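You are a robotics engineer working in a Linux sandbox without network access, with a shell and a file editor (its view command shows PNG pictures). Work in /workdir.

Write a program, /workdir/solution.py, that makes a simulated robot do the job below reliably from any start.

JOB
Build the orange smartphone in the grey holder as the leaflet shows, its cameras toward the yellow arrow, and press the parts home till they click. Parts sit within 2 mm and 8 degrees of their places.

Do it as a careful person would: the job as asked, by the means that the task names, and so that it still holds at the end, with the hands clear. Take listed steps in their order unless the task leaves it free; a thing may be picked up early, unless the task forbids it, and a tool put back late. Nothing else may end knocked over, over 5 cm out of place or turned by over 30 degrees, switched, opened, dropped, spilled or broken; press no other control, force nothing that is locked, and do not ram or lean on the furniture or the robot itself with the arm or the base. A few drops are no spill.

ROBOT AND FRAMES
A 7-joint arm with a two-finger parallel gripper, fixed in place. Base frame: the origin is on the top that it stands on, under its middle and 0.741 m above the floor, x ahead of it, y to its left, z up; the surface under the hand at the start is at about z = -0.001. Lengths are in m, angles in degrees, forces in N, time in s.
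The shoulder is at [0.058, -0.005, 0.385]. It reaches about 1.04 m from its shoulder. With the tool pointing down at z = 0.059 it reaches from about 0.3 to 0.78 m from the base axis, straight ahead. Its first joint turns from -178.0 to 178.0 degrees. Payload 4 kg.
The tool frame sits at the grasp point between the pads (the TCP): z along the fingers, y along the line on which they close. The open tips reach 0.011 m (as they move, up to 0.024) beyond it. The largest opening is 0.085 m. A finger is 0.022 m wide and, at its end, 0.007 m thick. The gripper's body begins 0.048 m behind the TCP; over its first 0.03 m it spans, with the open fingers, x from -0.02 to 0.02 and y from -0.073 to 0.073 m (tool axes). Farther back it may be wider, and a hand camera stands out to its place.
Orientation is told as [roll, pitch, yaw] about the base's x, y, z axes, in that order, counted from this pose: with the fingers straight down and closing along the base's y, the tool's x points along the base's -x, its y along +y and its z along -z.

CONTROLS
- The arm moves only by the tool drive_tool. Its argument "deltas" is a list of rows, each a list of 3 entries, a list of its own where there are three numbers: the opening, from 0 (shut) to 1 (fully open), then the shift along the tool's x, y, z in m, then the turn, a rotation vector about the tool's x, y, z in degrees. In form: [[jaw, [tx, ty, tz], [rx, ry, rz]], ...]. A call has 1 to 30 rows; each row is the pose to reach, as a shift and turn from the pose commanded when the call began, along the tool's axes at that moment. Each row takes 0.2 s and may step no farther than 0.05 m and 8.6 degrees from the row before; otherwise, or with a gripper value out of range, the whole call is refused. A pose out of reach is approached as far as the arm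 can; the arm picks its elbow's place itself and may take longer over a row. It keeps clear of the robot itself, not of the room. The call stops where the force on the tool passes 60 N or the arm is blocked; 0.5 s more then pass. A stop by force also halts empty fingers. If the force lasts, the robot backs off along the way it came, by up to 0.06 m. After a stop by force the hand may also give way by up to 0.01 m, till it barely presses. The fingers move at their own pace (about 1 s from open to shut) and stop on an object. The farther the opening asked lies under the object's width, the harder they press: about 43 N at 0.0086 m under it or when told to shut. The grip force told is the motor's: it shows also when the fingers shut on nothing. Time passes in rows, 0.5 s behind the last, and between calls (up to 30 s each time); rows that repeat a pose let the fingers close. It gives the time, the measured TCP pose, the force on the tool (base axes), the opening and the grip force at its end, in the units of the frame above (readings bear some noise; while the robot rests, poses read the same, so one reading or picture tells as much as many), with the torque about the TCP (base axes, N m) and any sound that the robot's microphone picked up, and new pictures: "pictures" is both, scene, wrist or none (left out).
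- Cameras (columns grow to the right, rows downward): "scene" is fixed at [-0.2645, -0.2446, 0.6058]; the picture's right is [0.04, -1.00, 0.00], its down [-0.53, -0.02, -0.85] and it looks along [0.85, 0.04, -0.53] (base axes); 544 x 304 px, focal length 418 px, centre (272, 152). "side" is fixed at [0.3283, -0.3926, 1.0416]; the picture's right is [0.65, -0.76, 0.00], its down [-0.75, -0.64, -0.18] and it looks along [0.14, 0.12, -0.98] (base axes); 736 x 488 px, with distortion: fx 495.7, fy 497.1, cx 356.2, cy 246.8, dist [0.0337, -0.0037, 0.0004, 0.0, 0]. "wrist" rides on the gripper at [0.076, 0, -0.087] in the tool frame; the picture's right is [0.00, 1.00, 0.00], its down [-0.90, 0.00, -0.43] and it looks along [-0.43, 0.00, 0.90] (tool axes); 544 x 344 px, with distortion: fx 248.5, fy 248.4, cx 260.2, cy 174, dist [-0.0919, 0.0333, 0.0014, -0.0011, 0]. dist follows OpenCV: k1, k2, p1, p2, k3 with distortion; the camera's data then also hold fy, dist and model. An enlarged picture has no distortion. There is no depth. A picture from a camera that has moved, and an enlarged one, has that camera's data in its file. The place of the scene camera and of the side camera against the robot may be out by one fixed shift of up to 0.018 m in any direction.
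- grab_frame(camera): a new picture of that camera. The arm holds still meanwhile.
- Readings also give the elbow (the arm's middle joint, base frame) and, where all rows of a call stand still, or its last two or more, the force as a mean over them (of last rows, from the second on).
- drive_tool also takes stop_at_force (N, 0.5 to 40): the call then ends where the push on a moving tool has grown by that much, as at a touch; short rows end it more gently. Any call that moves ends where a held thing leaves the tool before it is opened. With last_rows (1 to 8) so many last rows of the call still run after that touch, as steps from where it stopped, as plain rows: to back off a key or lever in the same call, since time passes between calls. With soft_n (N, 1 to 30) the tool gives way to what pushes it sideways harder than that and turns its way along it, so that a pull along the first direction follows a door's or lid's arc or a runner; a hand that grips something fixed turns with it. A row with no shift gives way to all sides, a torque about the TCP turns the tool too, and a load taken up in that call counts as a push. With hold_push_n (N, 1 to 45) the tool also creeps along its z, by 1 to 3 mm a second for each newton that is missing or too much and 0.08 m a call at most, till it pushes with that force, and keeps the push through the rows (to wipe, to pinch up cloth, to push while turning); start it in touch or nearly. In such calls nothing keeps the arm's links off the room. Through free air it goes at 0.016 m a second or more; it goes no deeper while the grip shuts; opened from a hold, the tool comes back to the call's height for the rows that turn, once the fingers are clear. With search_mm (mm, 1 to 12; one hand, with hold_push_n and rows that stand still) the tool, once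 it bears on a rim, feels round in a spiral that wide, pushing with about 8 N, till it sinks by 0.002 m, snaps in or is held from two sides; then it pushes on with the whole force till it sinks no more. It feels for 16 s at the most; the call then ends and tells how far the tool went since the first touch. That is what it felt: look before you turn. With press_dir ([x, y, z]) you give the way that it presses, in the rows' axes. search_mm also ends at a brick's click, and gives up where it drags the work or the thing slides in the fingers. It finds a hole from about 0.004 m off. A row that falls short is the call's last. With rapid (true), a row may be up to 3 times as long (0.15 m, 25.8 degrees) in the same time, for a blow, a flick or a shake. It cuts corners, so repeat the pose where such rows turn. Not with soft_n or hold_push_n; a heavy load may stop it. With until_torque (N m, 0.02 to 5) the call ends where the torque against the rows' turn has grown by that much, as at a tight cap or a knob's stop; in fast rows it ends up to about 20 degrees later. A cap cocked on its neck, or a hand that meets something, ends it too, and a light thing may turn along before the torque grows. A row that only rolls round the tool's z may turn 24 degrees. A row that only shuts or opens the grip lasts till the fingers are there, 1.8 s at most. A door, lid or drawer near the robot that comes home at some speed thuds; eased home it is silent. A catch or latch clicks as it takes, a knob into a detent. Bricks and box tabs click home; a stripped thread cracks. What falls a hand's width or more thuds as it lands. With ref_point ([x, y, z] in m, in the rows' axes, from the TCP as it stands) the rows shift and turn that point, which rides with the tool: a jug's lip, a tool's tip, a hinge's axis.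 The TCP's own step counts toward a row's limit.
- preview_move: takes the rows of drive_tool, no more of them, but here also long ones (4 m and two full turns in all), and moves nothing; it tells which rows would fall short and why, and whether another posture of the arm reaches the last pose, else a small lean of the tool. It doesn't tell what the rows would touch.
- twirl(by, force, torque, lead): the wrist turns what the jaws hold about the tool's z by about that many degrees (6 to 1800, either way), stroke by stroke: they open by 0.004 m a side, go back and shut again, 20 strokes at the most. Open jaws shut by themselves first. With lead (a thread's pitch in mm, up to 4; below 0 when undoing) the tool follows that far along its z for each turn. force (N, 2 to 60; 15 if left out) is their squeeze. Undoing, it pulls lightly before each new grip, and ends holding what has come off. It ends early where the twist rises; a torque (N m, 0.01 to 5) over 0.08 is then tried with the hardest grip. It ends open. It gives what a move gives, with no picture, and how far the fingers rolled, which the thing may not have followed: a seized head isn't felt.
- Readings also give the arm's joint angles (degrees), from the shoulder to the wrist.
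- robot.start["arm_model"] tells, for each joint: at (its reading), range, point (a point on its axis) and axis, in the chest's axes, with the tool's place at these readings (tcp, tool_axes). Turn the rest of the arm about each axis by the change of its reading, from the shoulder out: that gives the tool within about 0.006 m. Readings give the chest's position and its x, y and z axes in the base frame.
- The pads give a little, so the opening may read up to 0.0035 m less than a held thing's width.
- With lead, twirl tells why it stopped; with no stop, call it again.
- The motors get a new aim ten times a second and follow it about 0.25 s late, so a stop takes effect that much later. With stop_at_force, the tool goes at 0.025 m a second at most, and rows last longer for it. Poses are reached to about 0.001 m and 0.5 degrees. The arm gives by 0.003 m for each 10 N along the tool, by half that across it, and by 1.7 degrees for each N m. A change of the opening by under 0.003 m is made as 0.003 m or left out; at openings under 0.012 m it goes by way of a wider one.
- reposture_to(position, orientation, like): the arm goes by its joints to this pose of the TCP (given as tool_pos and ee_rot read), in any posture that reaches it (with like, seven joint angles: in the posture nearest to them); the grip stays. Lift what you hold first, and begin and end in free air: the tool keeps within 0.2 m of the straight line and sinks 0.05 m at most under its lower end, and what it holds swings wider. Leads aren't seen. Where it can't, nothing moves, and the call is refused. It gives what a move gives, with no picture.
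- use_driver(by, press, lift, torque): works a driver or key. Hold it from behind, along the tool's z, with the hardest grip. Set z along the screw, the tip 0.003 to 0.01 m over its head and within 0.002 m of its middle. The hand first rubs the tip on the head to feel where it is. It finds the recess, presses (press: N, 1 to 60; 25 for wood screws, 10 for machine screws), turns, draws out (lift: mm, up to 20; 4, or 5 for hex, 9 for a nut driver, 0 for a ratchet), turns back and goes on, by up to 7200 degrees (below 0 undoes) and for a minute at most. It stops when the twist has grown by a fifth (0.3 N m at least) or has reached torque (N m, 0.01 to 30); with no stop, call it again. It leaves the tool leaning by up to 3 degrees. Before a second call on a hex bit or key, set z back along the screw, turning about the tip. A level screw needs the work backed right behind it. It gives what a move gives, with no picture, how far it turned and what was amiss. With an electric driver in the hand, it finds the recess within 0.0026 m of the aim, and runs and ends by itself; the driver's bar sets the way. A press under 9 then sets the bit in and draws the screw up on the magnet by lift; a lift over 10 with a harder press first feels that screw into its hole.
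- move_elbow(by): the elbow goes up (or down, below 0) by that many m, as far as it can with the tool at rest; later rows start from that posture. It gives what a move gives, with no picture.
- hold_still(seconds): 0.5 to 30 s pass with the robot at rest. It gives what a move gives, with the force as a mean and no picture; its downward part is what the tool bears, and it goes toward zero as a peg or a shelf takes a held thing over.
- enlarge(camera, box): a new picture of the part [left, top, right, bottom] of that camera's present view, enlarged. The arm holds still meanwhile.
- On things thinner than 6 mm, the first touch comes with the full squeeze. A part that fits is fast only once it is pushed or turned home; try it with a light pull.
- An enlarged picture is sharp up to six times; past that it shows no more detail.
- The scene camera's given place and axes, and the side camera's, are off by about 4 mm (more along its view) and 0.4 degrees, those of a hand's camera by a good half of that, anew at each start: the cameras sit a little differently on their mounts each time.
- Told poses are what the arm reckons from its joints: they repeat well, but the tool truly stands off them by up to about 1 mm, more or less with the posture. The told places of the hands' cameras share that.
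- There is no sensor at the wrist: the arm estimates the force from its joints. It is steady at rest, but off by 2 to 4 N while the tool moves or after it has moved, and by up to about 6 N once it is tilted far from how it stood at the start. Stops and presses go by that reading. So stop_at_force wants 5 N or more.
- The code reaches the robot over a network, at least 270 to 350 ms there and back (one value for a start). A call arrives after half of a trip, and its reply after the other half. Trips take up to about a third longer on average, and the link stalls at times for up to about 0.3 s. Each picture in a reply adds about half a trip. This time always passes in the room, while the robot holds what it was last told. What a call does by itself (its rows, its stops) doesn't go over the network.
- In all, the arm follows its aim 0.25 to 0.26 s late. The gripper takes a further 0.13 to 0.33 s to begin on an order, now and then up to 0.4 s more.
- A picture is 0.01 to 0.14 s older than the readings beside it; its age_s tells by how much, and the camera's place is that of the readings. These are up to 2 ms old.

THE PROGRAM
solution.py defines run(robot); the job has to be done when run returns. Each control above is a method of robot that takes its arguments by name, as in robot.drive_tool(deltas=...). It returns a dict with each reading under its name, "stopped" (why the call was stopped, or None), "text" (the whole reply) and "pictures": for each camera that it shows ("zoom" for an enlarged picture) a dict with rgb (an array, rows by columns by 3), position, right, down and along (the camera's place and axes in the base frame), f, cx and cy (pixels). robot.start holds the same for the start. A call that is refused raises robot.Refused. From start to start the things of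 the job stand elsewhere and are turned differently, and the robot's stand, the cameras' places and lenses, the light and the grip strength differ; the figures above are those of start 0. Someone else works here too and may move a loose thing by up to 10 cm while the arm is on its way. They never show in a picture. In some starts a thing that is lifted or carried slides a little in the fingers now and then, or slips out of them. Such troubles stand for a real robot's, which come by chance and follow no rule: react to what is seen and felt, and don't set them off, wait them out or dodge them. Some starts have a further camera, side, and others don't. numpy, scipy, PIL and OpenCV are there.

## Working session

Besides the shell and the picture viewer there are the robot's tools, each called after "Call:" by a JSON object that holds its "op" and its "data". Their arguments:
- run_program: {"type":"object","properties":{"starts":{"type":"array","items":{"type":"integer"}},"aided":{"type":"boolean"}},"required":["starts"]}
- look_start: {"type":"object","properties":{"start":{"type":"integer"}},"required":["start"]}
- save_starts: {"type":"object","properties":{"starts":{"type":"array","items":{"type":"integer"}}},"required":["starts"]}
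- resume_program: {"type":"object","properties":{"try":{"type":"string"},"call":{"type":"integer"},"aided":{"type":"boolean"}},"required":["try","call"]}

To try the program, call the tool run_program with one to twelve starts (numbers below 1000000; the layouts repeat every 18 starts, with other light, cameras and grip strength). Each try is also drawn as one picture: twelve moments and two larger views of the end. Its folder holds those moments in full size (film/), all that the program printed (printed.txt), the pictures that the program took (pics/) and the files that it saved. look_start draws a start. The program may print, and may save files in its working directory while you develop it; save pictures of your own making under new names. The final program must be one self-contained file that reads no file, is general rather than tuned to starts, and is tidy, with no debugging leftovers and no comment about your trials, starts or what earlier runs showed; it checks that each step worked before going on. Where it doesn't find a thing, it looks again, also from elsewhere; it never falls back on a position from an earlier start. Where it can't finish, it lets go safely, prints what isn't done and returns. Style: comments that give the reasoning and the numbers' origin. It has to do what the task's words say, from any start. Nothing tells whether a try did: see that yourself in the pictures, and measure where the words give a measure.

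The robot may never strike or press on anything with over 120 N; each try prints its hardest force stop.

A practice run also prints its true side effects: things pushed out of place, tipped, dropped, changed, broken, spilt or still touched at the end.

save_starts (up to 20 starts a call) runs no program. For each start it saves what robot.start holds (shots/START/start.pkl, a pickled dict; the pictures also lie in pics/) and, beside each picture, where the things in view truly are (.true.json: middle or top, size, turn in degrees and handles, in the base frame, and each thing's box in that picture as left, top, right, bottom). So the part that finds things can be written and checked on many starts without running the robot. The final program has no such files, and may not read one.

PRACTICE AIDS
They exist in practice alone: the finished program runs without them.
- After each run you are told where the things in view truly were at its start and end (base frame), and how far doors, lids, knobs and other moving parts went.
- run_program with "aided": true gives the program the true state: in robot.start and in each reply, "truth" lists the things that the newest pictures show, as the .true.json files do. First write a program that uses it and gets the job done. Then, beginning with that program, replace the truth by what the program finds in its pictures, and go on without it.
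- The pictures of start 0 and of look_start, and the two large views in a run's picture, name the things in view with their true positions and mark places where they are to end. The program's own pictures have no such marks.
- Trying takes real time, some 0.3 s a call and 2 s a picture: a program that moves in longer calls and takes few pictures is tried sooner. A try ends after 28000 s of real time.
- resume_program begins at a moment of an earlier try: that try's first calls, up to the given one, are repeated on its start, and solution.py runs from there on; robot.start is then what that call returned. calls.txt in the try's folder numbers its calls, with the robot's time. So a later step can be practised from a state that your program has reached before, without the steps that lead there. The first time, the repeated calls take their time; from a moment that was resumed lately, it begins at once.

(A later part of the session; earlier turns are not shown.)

```bash
cd /workdir && cat src/1_geometry.py
```

```text
"""Builds the orange smartphone in its holder, in the leaflet's order.

Lengths are in mm and angles in degrees; poses are 4 x 4 matrices in the base frame.
"""
import itertools
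from dataclasses import dataclass

import cv2
import numpy as np
from scipy.spatial.transform import Rotation


class Trouble(Exception):
    """A step did not work out."""


# ------------------------------------------------------------------ geometry

DOWN = np.diag([-1.0, 1.0, -1.0, 1.0])  # the tool's axes at roll = pitch = yaw = 0
inv = np.linalg.inv
norm = np.linalg.norm


def pose(place=(0, 0, 0), turn=(0, 0, 0)):
    T = np.eye(4)
    T[:3, :3] = cv2.Rodrigues(np.radians(np.asarray(turn, float)))[0]
    T[:3, 3] = place
    return T


def level(x=0.0, y=0.0, z=0.0, yaw=0.0):
    return pose((x, y, z), (0, 0, yaw))


def carry(T, points):
    return np.asarray(points) @ T[:3, :3].T + T[:3, 3]


def turn_of(T):
    return Rotation.from_matrix(T[:3, :3]).as_rotvec(degrees=True)


def yaw_of(T):
    return np.degrees(np.arctan2(-T[0, 1], T[1, 1]))


def tilt_of(T):
    return np.degrees(np.arccos(min(1.0, abs(T[2, 2]))))


def wrap(angle, period=360.0):
    return (angle + period / 2) % period - period / 2


def apart(A, B):
    """Distance between two poses as seen from above."""
    return norm(A[:2, 3] - B[:2, 3])
```

```bash
cd /workdir && cat src/2_kit.py
```

```text
# ------------------------------------------------------------------- the kit
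# Sizes, patterns and colours are measured on enlarged pictures of the kit. A model's
# origin is the middle of its underside; +y is the end that goes toward the arrow.

STEEL, WHITE, BLACK, SLATE = (150, 150, 148), (185, 185, 180), (45, 45, 48), (100, 103, 112)
GOLD, COPPER, RED, ORANGE = (175, 138, 48), (170, 98, 52), (165, 45, 42), (195, 72, 42)
GREEN, BLUE, LENS = (45, 108, 62), (40, 62, 120), (45, 55, 105)


@dataclass
class Face:
    """A level rounded rectangle of one colour.

    Where a wall has the colour of the face above it, the edge that shows is the wall's
    foot. `near` and `far` give that height for the sides toward and away from the camera.
    """
    colour: tuple
    w: float
    h: float
    z: float
    r: float = 0.0
    x: float = 0.0
    y: float = 0.0
    near: float = None
    far: float = None

    def depth(self, points):
        """How far points lie inside the outline (negative outside)."""
        d = abs(points[..., :2] - (self.x, self.y)) - (self.w / 2 - self.r, self.h / 2 - self.r)
        return self.r - norm(np.maximum(d, 0), axis=-1) - np.minimum(d.max(-1), 0)

    def outline(self, step):
        """Rows of x, y, outward normal, near height and far height along the outline."""
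        a, b, rows = self.w / 2 - self.r, self.h / 2 - self.r, []

        def spread(half):
            n = int(np.ceil(2 * half / step)) if half > 0.45 else 0
            return ((np.arange(n) + 0.5) * 2 / max(n, 1) - 1) * half

        for s in (1, -1):
            rows += [(u, s * self.h / 2, 0, s) for u in spread(a)]
            rows += [(s * self.w / 2, u, s, 0) for u in spread(b)]
        if self.r > 1.2 or not rows:
            n = 4 * int(np.ceil(2 * self.r / step))
            for t in (np.arange(n) + 0.5) * 2 * np.pi / n:
                c, s = np.cos(t), np.sin(t)
                rows.append((np.sign(c) * a + self.r * c, np.sign(s) * b + self.r * s, c, s))
        heights = [self.z if z is None else z for z in (self.near, self.far)]
        return np.array([(x + self.x, y + self.y, nx, ny, *heights) for x, y, nx, ny in rows])


def disc(colour, d, z, **more):
    return Face(colour, d, d, z, d / 2, **more)


def grid(colour, w, h, z, xs, ys, **more):
    return [Face(colour, w, h, z, x=x, y=y, **more) for x in xs for y in ys]


class Model:
    """How a thing looks from above: faces painted one over the other."""

    def __init__(self, name, height, folds, faces):
        self.name, self.faces, self.height = name, faces, height
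        self.folds = folds  # it looks the same after 1/folds of a turn; 0 if it is round
        self.size = np.array([2 * max(abs(f.x) + f.w / 2 for f in faces),
                              2 * max(abs(f.y) + f.h / 2 for f in faces)])
        self.colours = np.array([f.colour for f in faces] + [(0, 0, 0)], float)
        edges = np.vstack([f.outline(np.sqrt(self.size.prod()) / 30 + 0.4) for f in faces])
        inner, outer = (self.face_at(edges[:, :2] + s * edges[:, 2:4]) for s in (-0.1, 0.1))
        step = self.colours[outer] - self.colours[inner]
        keep = (outer < 0) | step.any(1)
        # The colour step across an edge is known, except at the rim, where anything may lie behind.
        step = np.where(outer[:, None] < 0, 0, step / np.maximum(norm(step, axis=1), 1)[:, None])
        self.edges, self.steps = edges[keep], step[keep]
        # Points away from all edges, with the face that each lies on, for comparing colours.
        points = (np.random.default_rng(0).random((500, 2)) - 0.5) * self.size
        index, clear = self.face_at(points), np.min([abs(f.depth(points)) for f in faces], 0)
        keep = (index >= 0) & (clear > 0.2 + self.size.min() / 100)
        self.patches = np.c_[points, np.array([f.z for f in faces])[index]][keep], index[keep]

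    def face_at(self, points):
        index = np.full(points.shape[:-1], -1)
        for k, face in enumerate(self.faces):
            index[face.depth(points) > 0] = k
        return index

    def corners(self, margin=0.0):
        x, y = self.size / 2 + margin
        return np.array(list(itertools.product((-x, x), (-y, y), (0, self.height))))

    def box(self, T, margin=0.0):
        corners = self.corners(margin)
        return T, corners[0], corners[-1]


FLOOR, RIM = 2.4, 3.8  # heights of the frame's pocket floors and of the walls between them

JACK = Model("headphone jack", 4.2, 2, [
    Face(GREEN, 7, 14, 4.0, 0.8), *grid(GOLD, 1.5, 2.2, 4.2, (-2, 2), (-4, 0, 4))])
EARPIECE = Model("earpiece", 3.4, 2, [Face(STEEL, 15, 9, 3.1, 0.8), Face(BLACK, 12, 6, 3.4, 1.5)])
FRONT_CAMERA = Model("front camera", 4.0, 4, [
    Face(GOLD, 9, 9, 3.7, 0.8), disc(BLACK, 6.4, 4), disc(LENS, 1.4, 4)])
REAR_CAMERA = Model("rear camera", 5.0, 4, [
    Face(STEEL, 12, 12, 4.6, 0.8), disc(BLACK, 9.4, 5), disc(LENS, 2, 5)])
MOTOR = Model("vibration motor", 3.4, 0, [disc(STEEL, 10, 3.1), disc(RED, 8, 3.4)])
CARD_READER = Model("memory card reader", 3.2, 2, [
    Face(STEEL, 11, 14, 2.9, 0.8), *grid(GOLD, 0.8, 8, 3.2, np.arange(-3.5, 4, 1.4), (0,))])
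SIM_READER = Model("sim reader", 3.2, 2, [
    Face(STEEL, 11, 24, 2.9, 0.8), *grid(BLACK, 2, 4, 3.2, (-2.4, 2.4), (-7, 0, 7))])
SPEAKER = Model("loudspeaker", 4.2, 2, [
    Face(BLACK, 19, 15, 3.9, 1.5, near=0.5), Face(SLATE, 14, 10, 4.2, 2)])
PORT_BOARD = Model("charging port board", 4.2, 1, [
    Face(GREEN, 28, 15, 1.6, 1), Face(STEEL, 8.8, 7, 4.2, 0.8, 2.5, -4),
    Face(BLACK, 8, 3.4, 2.6, 0, -8, 3.8, near=1.6)])
MAIN_BOARD = Model("main board", 2.6, 1, [
    Face(BLUE, 50, 22, 2.6, 1), Face(WHITE, 3.8, 13.2, 2.6, x=21.6),
    Face(GOLD, 14.55, 16.55, 1.6, 0.8, 11, near=2.6), Face(BLUE, 12.5, 14.5, 1.6, 0.5, 11),
    Face(GOLD, 24.55, 16.55, 1.6, 0.8, -10.5, near=2.6), Face(BLUE, 22.5, 14.5, 1.6, 0.5, -10.5),
    Face(BLACK, 8, 9, 1.6, x=11), Face(BLACK, 11, 11, 1.6, x=-13), Face(BLACK, 5, 7, 1.6, x=-3.5, y=2)])
SMALL_SHIELD = Model("small shield", 2.8, 2, [
    Face(COPPER, 14, 16, 2.5, 0.6), *grid(BLACK, 1, 1, 2.8, (-3.5, 3.5), (-4, 0, 4), r=0.5)])
LARGE_SHIELD = Model("large shield", 2.8, 2, [
    Face(STEEL, 24, 16, 2.5, 0.6), *grid(BLACK, 1, 1, 2.8, (-6, 6), (-4, 0, 4), r=0.5)])
BATTERY = Model("battery", 4.6, 1, [
    Face(BLACK, 40, 57, 4.2, 1.5, near=0.5), Face(WHITE, 38, 49, 4.6, 0.5, y=-3),
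    Face(COPPER, 38, 5.6, 4.6, y=24.9)])
WIDE_BRACKET = Model("wide bracket", 4.8, 2, [Face(BLACK, 53.2, 21, 4.6, near=3.8), Face(SLATE, 40, 14, 4.8)])
NARROW_BRACKET = Model("narrow bracket", 4.2, 2, [
    Face(WHITE, 52.6, 14, 4.0), *grid(GOLD, 40, 1.4, 4.2, (0,), (-3, 3))])
COVER = Model("orange cover", 7.8, 1, [
    Face(ORANGE, 59, 126, 7.8, 8, near=0), disc(GOLD, 8, 6.8, y=26),
    disc(BLACK, 10, 6.8, x=-18, y=51)])
SENSOR = Model("fingerprint sensor", 2.8, 0, [disc(STEEL, 12, 2.5), disc(WHITE, 10, 2.8)])
GLASS = Model("camera glass", 2.8, 4, [
    Face(STEEL, 15, 15, 2.5, 1.5), Face(BLACK, 13, 13, 2.8, 1), disc(LENS, 7, 2.8)])

# The middles of the frame's pockets, which are 0.3 mm wider all round than their parts.
POCKETS = {JACK: (22, 50), EARPIECE: (-2, 53), FRONT_CAMERA: (12, 53), REAR_CAMERA: (-18, 51),
           MOTOR: (21, -32), CARD_READER: (21, -16), SIM_READER: (21, 6), SPEAKER: (15, -50),
           PORT_BOARD: (-10.5, -50), MAIN_BOARD: (0, 31.5), BATTERY: (-6.5, -10.5)}
FRAME = Model("frame", RIM, 1, [
    Face(STEEL, 59, 126, FLOOR, 8), Face(BLACK, 56.4, 123.4, RIM, 6.7, near=FLOOR),
    *[Face(STEEL, *(part.size + 0.6), FLOOR, 0 if part.folds else 5.3, x, y, near=RIM)
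      for part, (x, y) in POCKETS.items()]])

# The holder's bed carries the frame. The arrow is drawn as a disc inside its triangle.
PLATE, BED = 10.0, 23.5
SCREW_HEADS = grid(WHITE, 7.6, 7.6, PLATE + 1, (-42.5, 42.5), (-79, 79), r=3.8)
HOLDER = Model("holder", BED, 1, [
    Face(SLATE, 101, 174, PLATE, 6), Face(BLACK, 45, 134, BED, near=PLATE),
    *grid(BLACK, 67, 16, BED + 3, (0,), (-59, 59), near=PLATE), *SCREW_HEADS, disc(GOLD, 13, BED, y=75)])
```

```bash
cd /workdir && cat src/3_vision.py
```

```text
# -------------------------------------------------------------------- vision


def told_pose(picture):
    T = pose(np.array(picture["position"]) * 1000)
    T[:3, :3] = Rotation.from_matrix(np.transpose([picture[k] for k in ("right", "down", "along")])).as_matrix()
    return T


class View:
    """An undistorted picture, its camera's pose, and boxes (pose, low, high) that hide things in it."""

    def __init__(self, picture, T=None, boxes=()):
        rgb, self.f = np.ascontiguousarray(picture["rgb"]), picture["f"]
        self.centre = np.array([picture["cx"], picture["cy"]]) - 0.5
        if picture.get("dist") is not None:
            K = np.array([[self.f, 0, self.centre[0]], [0, self.f, self.centre[1]], [0, 0, 1]])
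            lens = K.copy()
            lens[1, 1] = picture.get("fy", self.f)
            rgb = cv2.undistort(rgb, lens, np.array(picture["dist"], float), None, K)
        self.rgb = cv2.GaussianBlur(rgb.astype(np.float32), (0, 0), 0.7)
        self.shape = np.array(rgb.shape[1::-1])
        self.T = told_pose(picture) if T is None else T
        self.boxes = list(boxes)

    def pixels(self, points):
        q = (points - self.T[:3, 3]) @ self.T[:3, :3]
        return self.centre + self.f * q[..., :2] / np.maximum(q[..., 2:], 1)

    def sample(self, pixels):
        return cv2.remap(self.rgb, np.clip(pixels, -9, 9999).astype(np.float32), None, cv2.INTER_CUBIC,
                         borderMode=cv2.BORDER_REPLICATE)

    def ground(self, pixel, z):
        """Where a pixel's ray meets the height z."""
        ray = self.T[:3, :3] @ np.append((pixel - self.centre) / self.f, 1)
        return self.T[:3, 3] + ray * (z - self.T[2, 3]) / min(ray[2], -0.2)

    def grain(self, point):
        """The size of a pixel at a point."""
        return max((point - self.T[:3, 3]) @ self.T[:3, 2], 1) / self.f

    def shows(self, points):
        pixels = self.pixels(points)
        seen = ((pixels > 3) & (pixels < self.shape - 4)).all(-1)
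        for T, low, high in self.boxes:
            eye = carry(inv(T), self.T[:3, 3])
            ray = carry(inv(T), points) - eye + 1e-9
            a, b = (low - eye) / ray, (high - eye) / ray
            enter, leave = np.minimum(a, b).max(-1), np.maximum(a, b).min(-1)
            seen &= (enter > leave) | (enter > 1) | (leave < 0)
        return seen


def edges_of(model, T, eye):
    """The model's edge points and normals, in its own axes, as they show from `eye`."""
    e = model.edges
    toward = ((carry(inv(T), eye)[:2] - e[:, :2]) * e[:, 2:4]).sum(1) > 0
    return np.c_[e[:, :2], np.where(toward, e[:, 4], e[:, 5])], np.c_[e[:, 2:4], np.zeros(len(e))]


class Match:
    """The picture's edges within `reach` pixels of where a model at T would have them."""

    def __init__(self, view, model, T, reach):
        points, normals = edges_of(model, T, view.T[:3, 3])
        seen = view.shows(carry(T, points))
        self.count, self.points, self.across = seen.sum(), points[seen], np.zeros((0, 2))
        self.found = self.weight = np.zeros(0)
        if not self.count:
            return
        normals, steps = normals[seen], model.steps[seen]
        at = view.pixels(carry(T, self.points))
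        along = view.pixels(carry(T, self.points + 0.1 * np.cross(normals, (0, 0, 1)))) - at
        along /= norm(along, axis=1)[:, None]
        across = along[:, ::-1] * (1, -1)
        outward = view.pixels(carry(T, self.points + 0.1 * normals)) - at
        self.across = across * np.sign((outward * across).sum(1))[:, None]
        s = np.arange(-reach - 1.5, reach + 1.6, 0.5)
        line = at[:, None] + s[:, None] * self.across[:, None]
        profile = sum(view.sample(line + k * along[:, None]) for k in (-1.2, 0, 1.2)) / 3
        slope, s = profile[:, 4:] - profile[:, :-4], s[3:-3]
        known = steps.any(1)
        power = np.where(known[:, None], (slope * steps[:, None]).sum(2), norm(slope, axis=2))
        before, here, after = power[:, :-2], power[:, 1:-1], power[:, 2:]
        peaks = np.where((here >= before) & (here >= after) & (here > 6), here, 0)  # grain stays under 6
        best = np.arange(self.count), np.argmax(np.sqrt(peaks) * np.exp(-0.5 * (s / reach) ** 2), 1)
        a, b, c = before[best], here[best], after[best]
        offset = s[best[1]] + np.clip(0.25 * (a - c) / np.minimum(a - 2 * b + c, -1e-6), -0.25, 0.25)
        self.found = (at * self.across).sum(1) + offset
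        # Rims are bevelled and catch the light, so printed edges count for more.
        self.weight = (peaks[best] > 0) * np.where(known, 1.0, 0.25)

    def misses(self, view, T):
        return (view.pixels(carry(T, self.points)) * self.across).sum(1) - self.found


def adjust(sights, spread, reaches):
    """Robust least squares on edges.

    sights(x) lists (view, model, pose) for the unknowns x, which lie within about `spread`
    of zero. Returns x and, for each sight, the share of its visible edges that agree.
    """
    x, stiffness = np.zeros(len(spread)), 1 / np.square(spread)
    for reach in reaches:
        matches = [Match(*sight, reach) for sight in sights(x)]

        def misses(values):
            return np.concatenate([m.misses(view, T) for m, (view, _, T) in zip(matches, sights(values))])

        r, weight = misses(x), np.concatenate([m.weight for m in matches])
        J = np.stack([(misses(x + e) - r) * 1e3 for e in 1e-3 * np.eye(len(x))], 1)
        d = np.zeros(len(x))
        for k in range(6):
            w = weight / (1 + ((r + J @ d) / max(0.7, reach / (1 + k))) ** 2) ** 2 / 0.4 ** 2
            d = -np.linalg.solve((J.T * w) @ J + np.diag(stiffness), (J.T * w) @ r + stiffness * x)
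        x += d
    shares = []
    for m, (view, _, T) in zip(matches, sights(x)):
        slack = 1 + np.where(m.weight < 1, 0.2, 0.03) / view.grain(T[:3, 3])
        shares.append(((m.weight > 0) & (abs(m.misses(view, T)) < slack)).sum() / max(m.count, 10))
    return x, shares


def fit(model, views, T, spread, off=0.8):
    """Refines a pose that is right to about `off` mm; returns it and the least share of agreeing edges."""
    def sights(x):
        moved = T @ pose(x[:3], x[3:6])
        # Each further picture's told place is good to 0.15 mm against the first one's.
        shifts = np.vstack([np.zeros(3), x[6:].reshape(-1, 3)])
        return [(view, model, pose(shift) @ moved) for view, shift in zip(views, shifts)]

    reach = np.clip(off / min(view.grain(T[:3, 3]) for view in views), 3, 24)
    x, shares = adjust(sights, [*spread] + [0.15] * (3 * len(views) - 3), np.geomspace(reach, 2, 4))
    return T @ pose(x[:3], x[3:6]), min(shares)


def hue(rgb):
    """Colour without brightness, and brightness, both on a log scale."""
    logs = np.log(np.maximum(rgb, 0) + 15)
    return logs - logs.mean(-1, keepdims=True), logs.mean(-1)


def likeness(view, model, T):
    """How well the colours inside the outline agree with the model's, from 0 to 1."""
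    points, index = model.patches
    points = carry(T, points)
    seen = view.shows(points)
    if seen.mean() < 0.25:
        return 0.0
    index = index[seen]
    (tint, light), (tint0, light0) = hue(view.sample(view.pixels(points[seen])[None])[0]), hue(model.colours[index])
    weight = 1 / np.sqrt(np.bincount(index)[index])
    gain = np.clip(np.average(light - light0, weights=weight), -0.7, 0.6)  # from deep shade to glare
    miss = (norm(tint - tint0, axis=1) / (0.25 + 0.3 * norm(tint0, axis=1))) ** 4 + ((light - light0 - gain) / 0.55) ** 4
    return np.average(1 / (1 + miss), weights=weight)


@dataclass
class Sighting:
    score: float
    T: np.ndarray


def edge_directions(view, points, cell):
    """The picture laid onto a grid of points, as the doubled direction of its edges."""
    over = int(np.clip(round(cell / view.grain(points.mean((0, 1)))), 1, 3))
    flat = view.sample(cv2.resize(view.pixels(points), None, fx=over, fy=over))
    flat = cv2.resize(flat, points.shape[1::-1], interpolation=cv2.INTER_AREA)
    flat = cv2.GaussianBlur(np.log(np.maximum(flat, 0) + 25), (0, 0), 0.6)
    gx, gy = (cv2.Sobel(flat, -1, *order, scale=1 / 8) for order in ((1, 0), (0, 1)))
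    xx, yy, xy = (gx * gx).sum(2), (gy * gy).sum(2), (gx * gy).sum(2)
    return (np.dstack([xx - yy, 2 * xy]) * (view.shows(points) / (xx + yy + 0.06 ** 2))[..., None]).astype(np.float32)


def spot(view, model, guess, radius, swing=180.0, spread=(2, 2, 0.5, 0.1, 0.1, 5)):
    """Sightings of a model within `radius` and `swing` of a guess, in the guess's plane, best first.

    Edge directions propose places whatever lies behind; fitted edges and colours then score them.
    """
    eye, top = view.T[:3, 3], np.median(model.edges[:, 5])
    cell = max(np.sqrt(model.size.prod()) / 45, 0.25, 0.8 * view.grain(guess[:3, 3]))
    half = int(norm(model.size) / 2 / cell) + 4
    n = int(radius / cell) + half
    ticks = np.arange(-n, n + 1) * cell
    points = carry(guess, np.dstack([*np.meshgrid(ticks, ticks), np.full((len(ticks),) * 2, top)]))
    field = edge_directions(view, points, cell)
    swing = min(swing, 180 / model.folds) if model.folds else 0
    proposals = []
    for yaw in np.linspace(-swing, swing, 2 * int(np.radians(swing) * half / 1.5) + 1) if swing > 3 else [0]:
        turn = level(yaw=yaw)
        edge, normal = (carry(turn, v) for v in edges_of(model, guess @ turn, eye))
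        ray = carry(inv(guess), eye) - edge
        edge = edge + ray * (top - edge[:, 2:]) / ray[:, 2:]
        column, row = np.clip(np.round(edge[:, :2] / cell).astype(int) + half, 0, 2 * half).T
        pattern = np.zeros((2 * half + 1, 2 * half + 1, 2), np.float32)
        np.add.at(pattern, (row, column), np.c_[normal[:, 0] ** 2 - normal[:, 1] ** 2, 2 * normal[:, 0] * normal[:, 1]])
        score = cv2.matchTemplate(field, pattern / len(edge), cv2.TM_CCORR)
        for r, c in np.argwhere((score > 0.15) & (score == cv2.dilate(score, np.ones((7, 7))))):
            proposals.append((score[r, c], ticks[c + half], ticks[r + half], yaw))
    ranked = []
    for score, x, y, yaw in sorted(proposals, reverse=True)[:120]:
        T = guess @ level(x, y, 0, yaw)
        ranked.append(Sighting(score * likeness(view, model, T), T))
    sightings, tried = [], []
    for candidate in sorted(ranked, key=lambda s: -s.score):
        outline = carry(candidate.T, model.corners())
        if len(tried) < 3 and candidate.score > 0.08 and all(abs(outline - o).max() > 4 * cell for o in tried):
            tried.append(outline)
            T, share = fit(model, [view], candidate.T, spread, 2 * cell)
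            sightings.append(Sighting(share * likeness(view, model, T), T))
    return sorted(sightings, key=lambda s: -s.score)
```

```bash
cd /workdir && cat dev/base.py dev/load.py dev/mont.py; ls dev runs; cat dev/e4.py
```

```text
import numpy as np, json, pickle, os
from scipy.spatial.transform import Rotation as Rot
R0=np.diag([-1.,1.,-1.])
def rpy(r): return Rot.from_euler('xyz',r,degrees=True).as_matrix()@R0
def to_rpy(R): return Rot.from_matrix(R@R0).as_euler('xyz',degrees=True)
def Rz(a): return Rot.from_euler('z',a,degrees=True).as_matrix()
def Ry(a): return Rot.from_euler('y',a,degrees=True).as_matrix()
def Rx(a): return Rot.from_euler('x',a,degrees=True).as_matrix()
class Arm:
    def __init__(s,robot):
        s.r=robot; s.last=robot.start; s.sync(); s.jaw=1.0; s.log=[]
    def sync(s):
        s.p=np.array(s.last['tool_pos']); s.R=rpy(s.last['ee_rot'])
    def row(s,p,R,jaw):
        return [float(jaw),(s.R.T@(p-s.p)).tolist(),Rot.from_matrix(s.R.T@R).as_rotvec(degrees=True).tolist()]
    def move(s,p=None,R=None,jaw=None,step=.04,turn=8,hold=0,**kw):
        p=s.p if p is None else np.array(p,float); R=s.R if R is None else R
        if jaw is not None: s.jaw=jaw
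        rv=Rot.from_matrix(s.R.T@R).as_rotvec(degrees=True)
        n=max(1,int(np.ceil(max(np.linalg.norm(p-s.p)/step,np.linalg.norm(rv)/turn))))
        P=[(s.p+(p-s.p)*k/n,s.R@Rot.from_rotvec(rv*k/n,degrees=True).as_matrix()) for k in range(1,n+1)]+[(p,R)]*hold
        for i in range(0,len(P),30):
            c=P[i:i+30]
            s.last=s.r.drive_tool(deltas=[s.row(a,b,s.jaw) for a,b in c],**kw)
            s.p,s.R=c[-1]
            if s.last['stopped']: print('STOP',s.last['stopped']); s.sync(); break
        return s.last
    def rep(s,p,R,**kw):
        s.last=s.r.reposture_to(position=[float(v) for v in p],orientation=to_rpy(R).tolist(),**kw); s.p=np.array(p,float); s.R=R
        return s.last
    def pic(s,box=None,cam='wrist',tag=''):
        r=s.r.grab_frame(camera=cam) if box is None else s.r.enlarge(camera=cam,box=[int(b) for b in box])
        z=dict(list(r['pictures'].values())[0]); z['tool']=(s.last['tool_pos'],s.last['ee_rot']); z['q']=s.last['joint angles']; z['tag']=tag; z['truth']=r.get('truth'); z['box']=box; z['opening']=s.last['opening']
        s.log.append(z); return z
    def show(s,t=''):
        l=s.last; print(t,'t',l['time'],'cmd',np.round(s.p,4),np.round(to_rpy(s.R),1),'is',l['tool_pos'],l['ee_rot'],'F',l['contact_force'],'o',l['opening'],l['gripper_force'],'q',l['joint angles'])
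    def save(s): pickle.dump(s.log,open('log.pkl','wb'))
CAMP=np.array([.076,0,-.087]); CAMA=np.array([-.43,0,.903])
def view(a,t,yaw,pitch,dist):
    R=Rz(yaw)@Ry(pitch)@R0
    a.move(np.array(t)-R@(CAMP+CAMA*dist),R,hold=1)
def proj(z,P):
    d=np.array(P)-z['position']; return np.array([z['cx']+z['f']*(d@z['right'])/(d@z['along']),z['cy']+z['f']*(d@z['down'])/(d@z['along'])])
def zoom(a,P,half,tag):
    R=rpy(a.last['ee_rot']); w=a.r.start['pictures']['wrist']; Rs=rpy(a.r.start['ee_rot']); M=R@Rs.T
    z=dict(position=np.array(a.last['tool_pos'])+M@(w['position']-a.r.start['tool_pos']),right=M@w['right'],down=M@w['down'],along=M@w['along'],f=w['f'],cx=w['cx'],cy=w['cy'])
    u,v=proj(z,P); h=max(28.6,half*z['f']/((np.array(P)-z['position'])@z['along'])); W=h*544/344
    return a.pic([max(0,u-W),max(0,v-h),min(544,u+W),min(344,v+h)],tag=tag)
class Kin:
    def __init__(s,st):
        m=st['arm_model']; C=np.array(st['chest axes']).T; o=np.array(st['chest position'])
        s.at=np.array(m['at']); s.lim=np.array(m['range']); s.pt=np.array(m['point'])@C.T+o; s.ax=np.array(m['axis'])@C.T
        s.ax/=np.linalg.norm(s.ax,axis=1)[:,None]
        s.p=np.array(st['tool_pos']); s.R=rpy(st['ee_rot'])
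    def fk(s,q):
        Rs=Rot.from_rotvec(s.ax*np.radians(q-s.at)[:,None]).as_matrix()
        R=np.eye(3); t=np.zeros(3); P=[];A=[]
        for i in range(7):
            P.append(R@s.pt[i]+t); A.append(R@s.ax[i])
            t=t+R@(s.pt[i]-Rs[i]@s.pt[i]); R=R@Rs[i]
        return R@s.p+t,R@s.R,np.array(P),np.array(A)
    def ik(s,p,R):
        w=p-R[:,2]*.31; az=np.degrees(np.arctan2(w[1],w[0]-.06))
        yaw=np.degrees(np.arctan2(-R[0,1],R[1,1]))
        best=None
        for j7 in {(yaw-az)%360-180}:
            q=np.array([az,40,0,85,0,55,np.clip(j7,-165,165)])
            for it in range(60):
                a,B,P,A=s.fk(q); e=np.r_[p-a,.3*Rot.from_matrix(R@B.T).as_rotvec()]
                if np.linalg.norm(e)<2e-4: return q
                J=np.vstack([np.cross(A,a-P).T,.3*A.T]); W=np.array([1,1,.15,1,1,1,1.])
                W[(q<=s.lim[:,0]+3)|(q>=s.lim[:,1]-3)]=.03
                J=J*W; d=np.degrees(W*(J.T@np.linalg.solve(J@J.T+1e-5*np.eye(6),e)))
                q=np.clip(q+d*min(1,25/np.abs(d).max()),s.lim[:,0]+3,s.lim[:,1]-3)
_move=Arm.move
def move2(s,p=None,R=None,**k):
    p=s.p if p is None else np.array(p,float); R=s.R if R is None else R
    s.sync(); r=_move(s,p,R,**k)
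    if np.linalg.norm(np.array(r['tool_pos'])-p)>.005: print(r['text'])
    return r
Arm.move=move2
def view(a,t,yaw,pitch,dist):
    if not hasattr(a,'k'): a.k=Kin(a.r.start)
    R=Rz(yaw)@Ry(pitch)@R0; p=np.array(t)-R@(CAMP+CAMA*dist)
    q=a.k.ik(p,R)
    if q is None: print('noik',yaw,pitch); return False
    if np.abs(q-a.last['joint angles']).max()>50:
        if a.p[2]<.09: a.move(a.p+[0,0,.06])
        try: a.rep(p+[0,0,.06*(p[2]<.09)],R,like=q.tolist())
        except a.r.Refused as e: print('refused',e); return False
    a.move(p,R,hold=1); a.show(str(np.round(q))); return True
import glob,sys,types,pickle,json,time
sys.path.insert(0,'/workdir/dev')
from mont import mont
open('/tmp/S.py','w').write(''.join(open(f).read() for f in sorted(glob.glob('/workdir/src/*.py'))))
sys.path.insert(0,'/tmp')
from S import *
np.set_printoptions(precision=2,suppress=True,linewidth=200)
def show(T): return np.r_[T[:3,3],yaw_of(T),tilt_of(T)].round(1)
def truth(i):
    T={}
    for f in glob.glob(f'/workdir/shots/{i}/pics/*.true.json'):
        for t in json.load(open(f))['things']: T[t['name']]=t
    return T
import sys,cv2,numpy as np
def mont(ims,cols,out,scale=1):
    h=max(i.shape[0] for i in ims); w=max(i.shape[1] for i in ims)
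    rows=(len(ims)+cols-1)//cols
    M=np.zeros((rows*h,cols*w,3),np.uint8)
    for k,i in enumerate(ims): M[k//cols*h:k//cols*h+i.shape[0],k%cols*w:k%cols*w+i.shape[1]]=i
    if scale!=1: M=cv2.resize(M,None,fx=scale,fy=scale,interpolation=cv2.INTER_CUBIC if scale>1 else cv2.INTER_AREA)
    cv2.imwrite(out,M)
if __name__=='__main__':
    mont([cv2.imread(f) for f in sys.argv[3:]],int(sys.argv[1]),'/tmp/m.png',float(sys.argv[2]))
dev:
base.py
e1.py
e2.py
e3.py
e4.py
load.py
mont.py
vis.py

runs:
002_start16
003_start3
005_start7
006_start7
007_start3
008_start3
def run(robot):
    a=Arm(robot); a.k=Kin(robot.start); rng=np.random.default_rng(0)
    R=Rz(180)@R0; p=np.array([.5,0,.08])
    a.rep(p+[0,0,.1],R,like=a.k.ik(p,R).tolist()); a.move(p,R)
    def raw(ds,**k):
        a.last=robot.drive_tool(deltas=[[1,(R.T@np.array(d)/1000).tolist(),[0,0,0]] for d in ds],**k); return (np.array(a.last['tool_pos'])-p)*1000
    np.set_printoptions(precision=1,suppress=True,linewidth=400)
    for ax in range(3):
        e=np.eye(3)[ax]; o=[np.r_[raw([e*d]),a.last['ee_rot']] for d in [0]+[.2]*16+[-.2]*12]
        print('axis',ax); print(np.round((np.array(o)-o[0]).T*10).astype(int))
    for mode in ('fast','slow','dither','down'):
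        E=[]
        for t in range(6):
            g=rng.uniform(-8,8,3); now=(np.array(a.last['tool_pos'])-p)*1000; es=[]
            for it in range(5):
                d=g-now
                if mode=='fast': rows=[d]
                if mode=='slow': rows=[d*k/8 for k in range(1,9)]+[d]*4
                if mode=='dither': rows=[d+1.5*(1-k/20)*np.array([np.cos(k*1.57),np.sin(k*1.57),np.cos(k*1.57+.8)]) for k in range(21)]
                if mode=='down': rows=[d+[0,0,4*(1-k/6)] for k in (0,0,1,2,3,4,5,6,6)]
                now=raw(rows); es.append(now-g)
            E.append(es)
        print(mode); print(np.round(np.linalg.norm(np.array(E)[...,:2],axis=2)*10).astype(int).tolist(),np.round(np.abs(np.array(E)[...,2]).mean(0)*10))
    print('\n'*3000)
```

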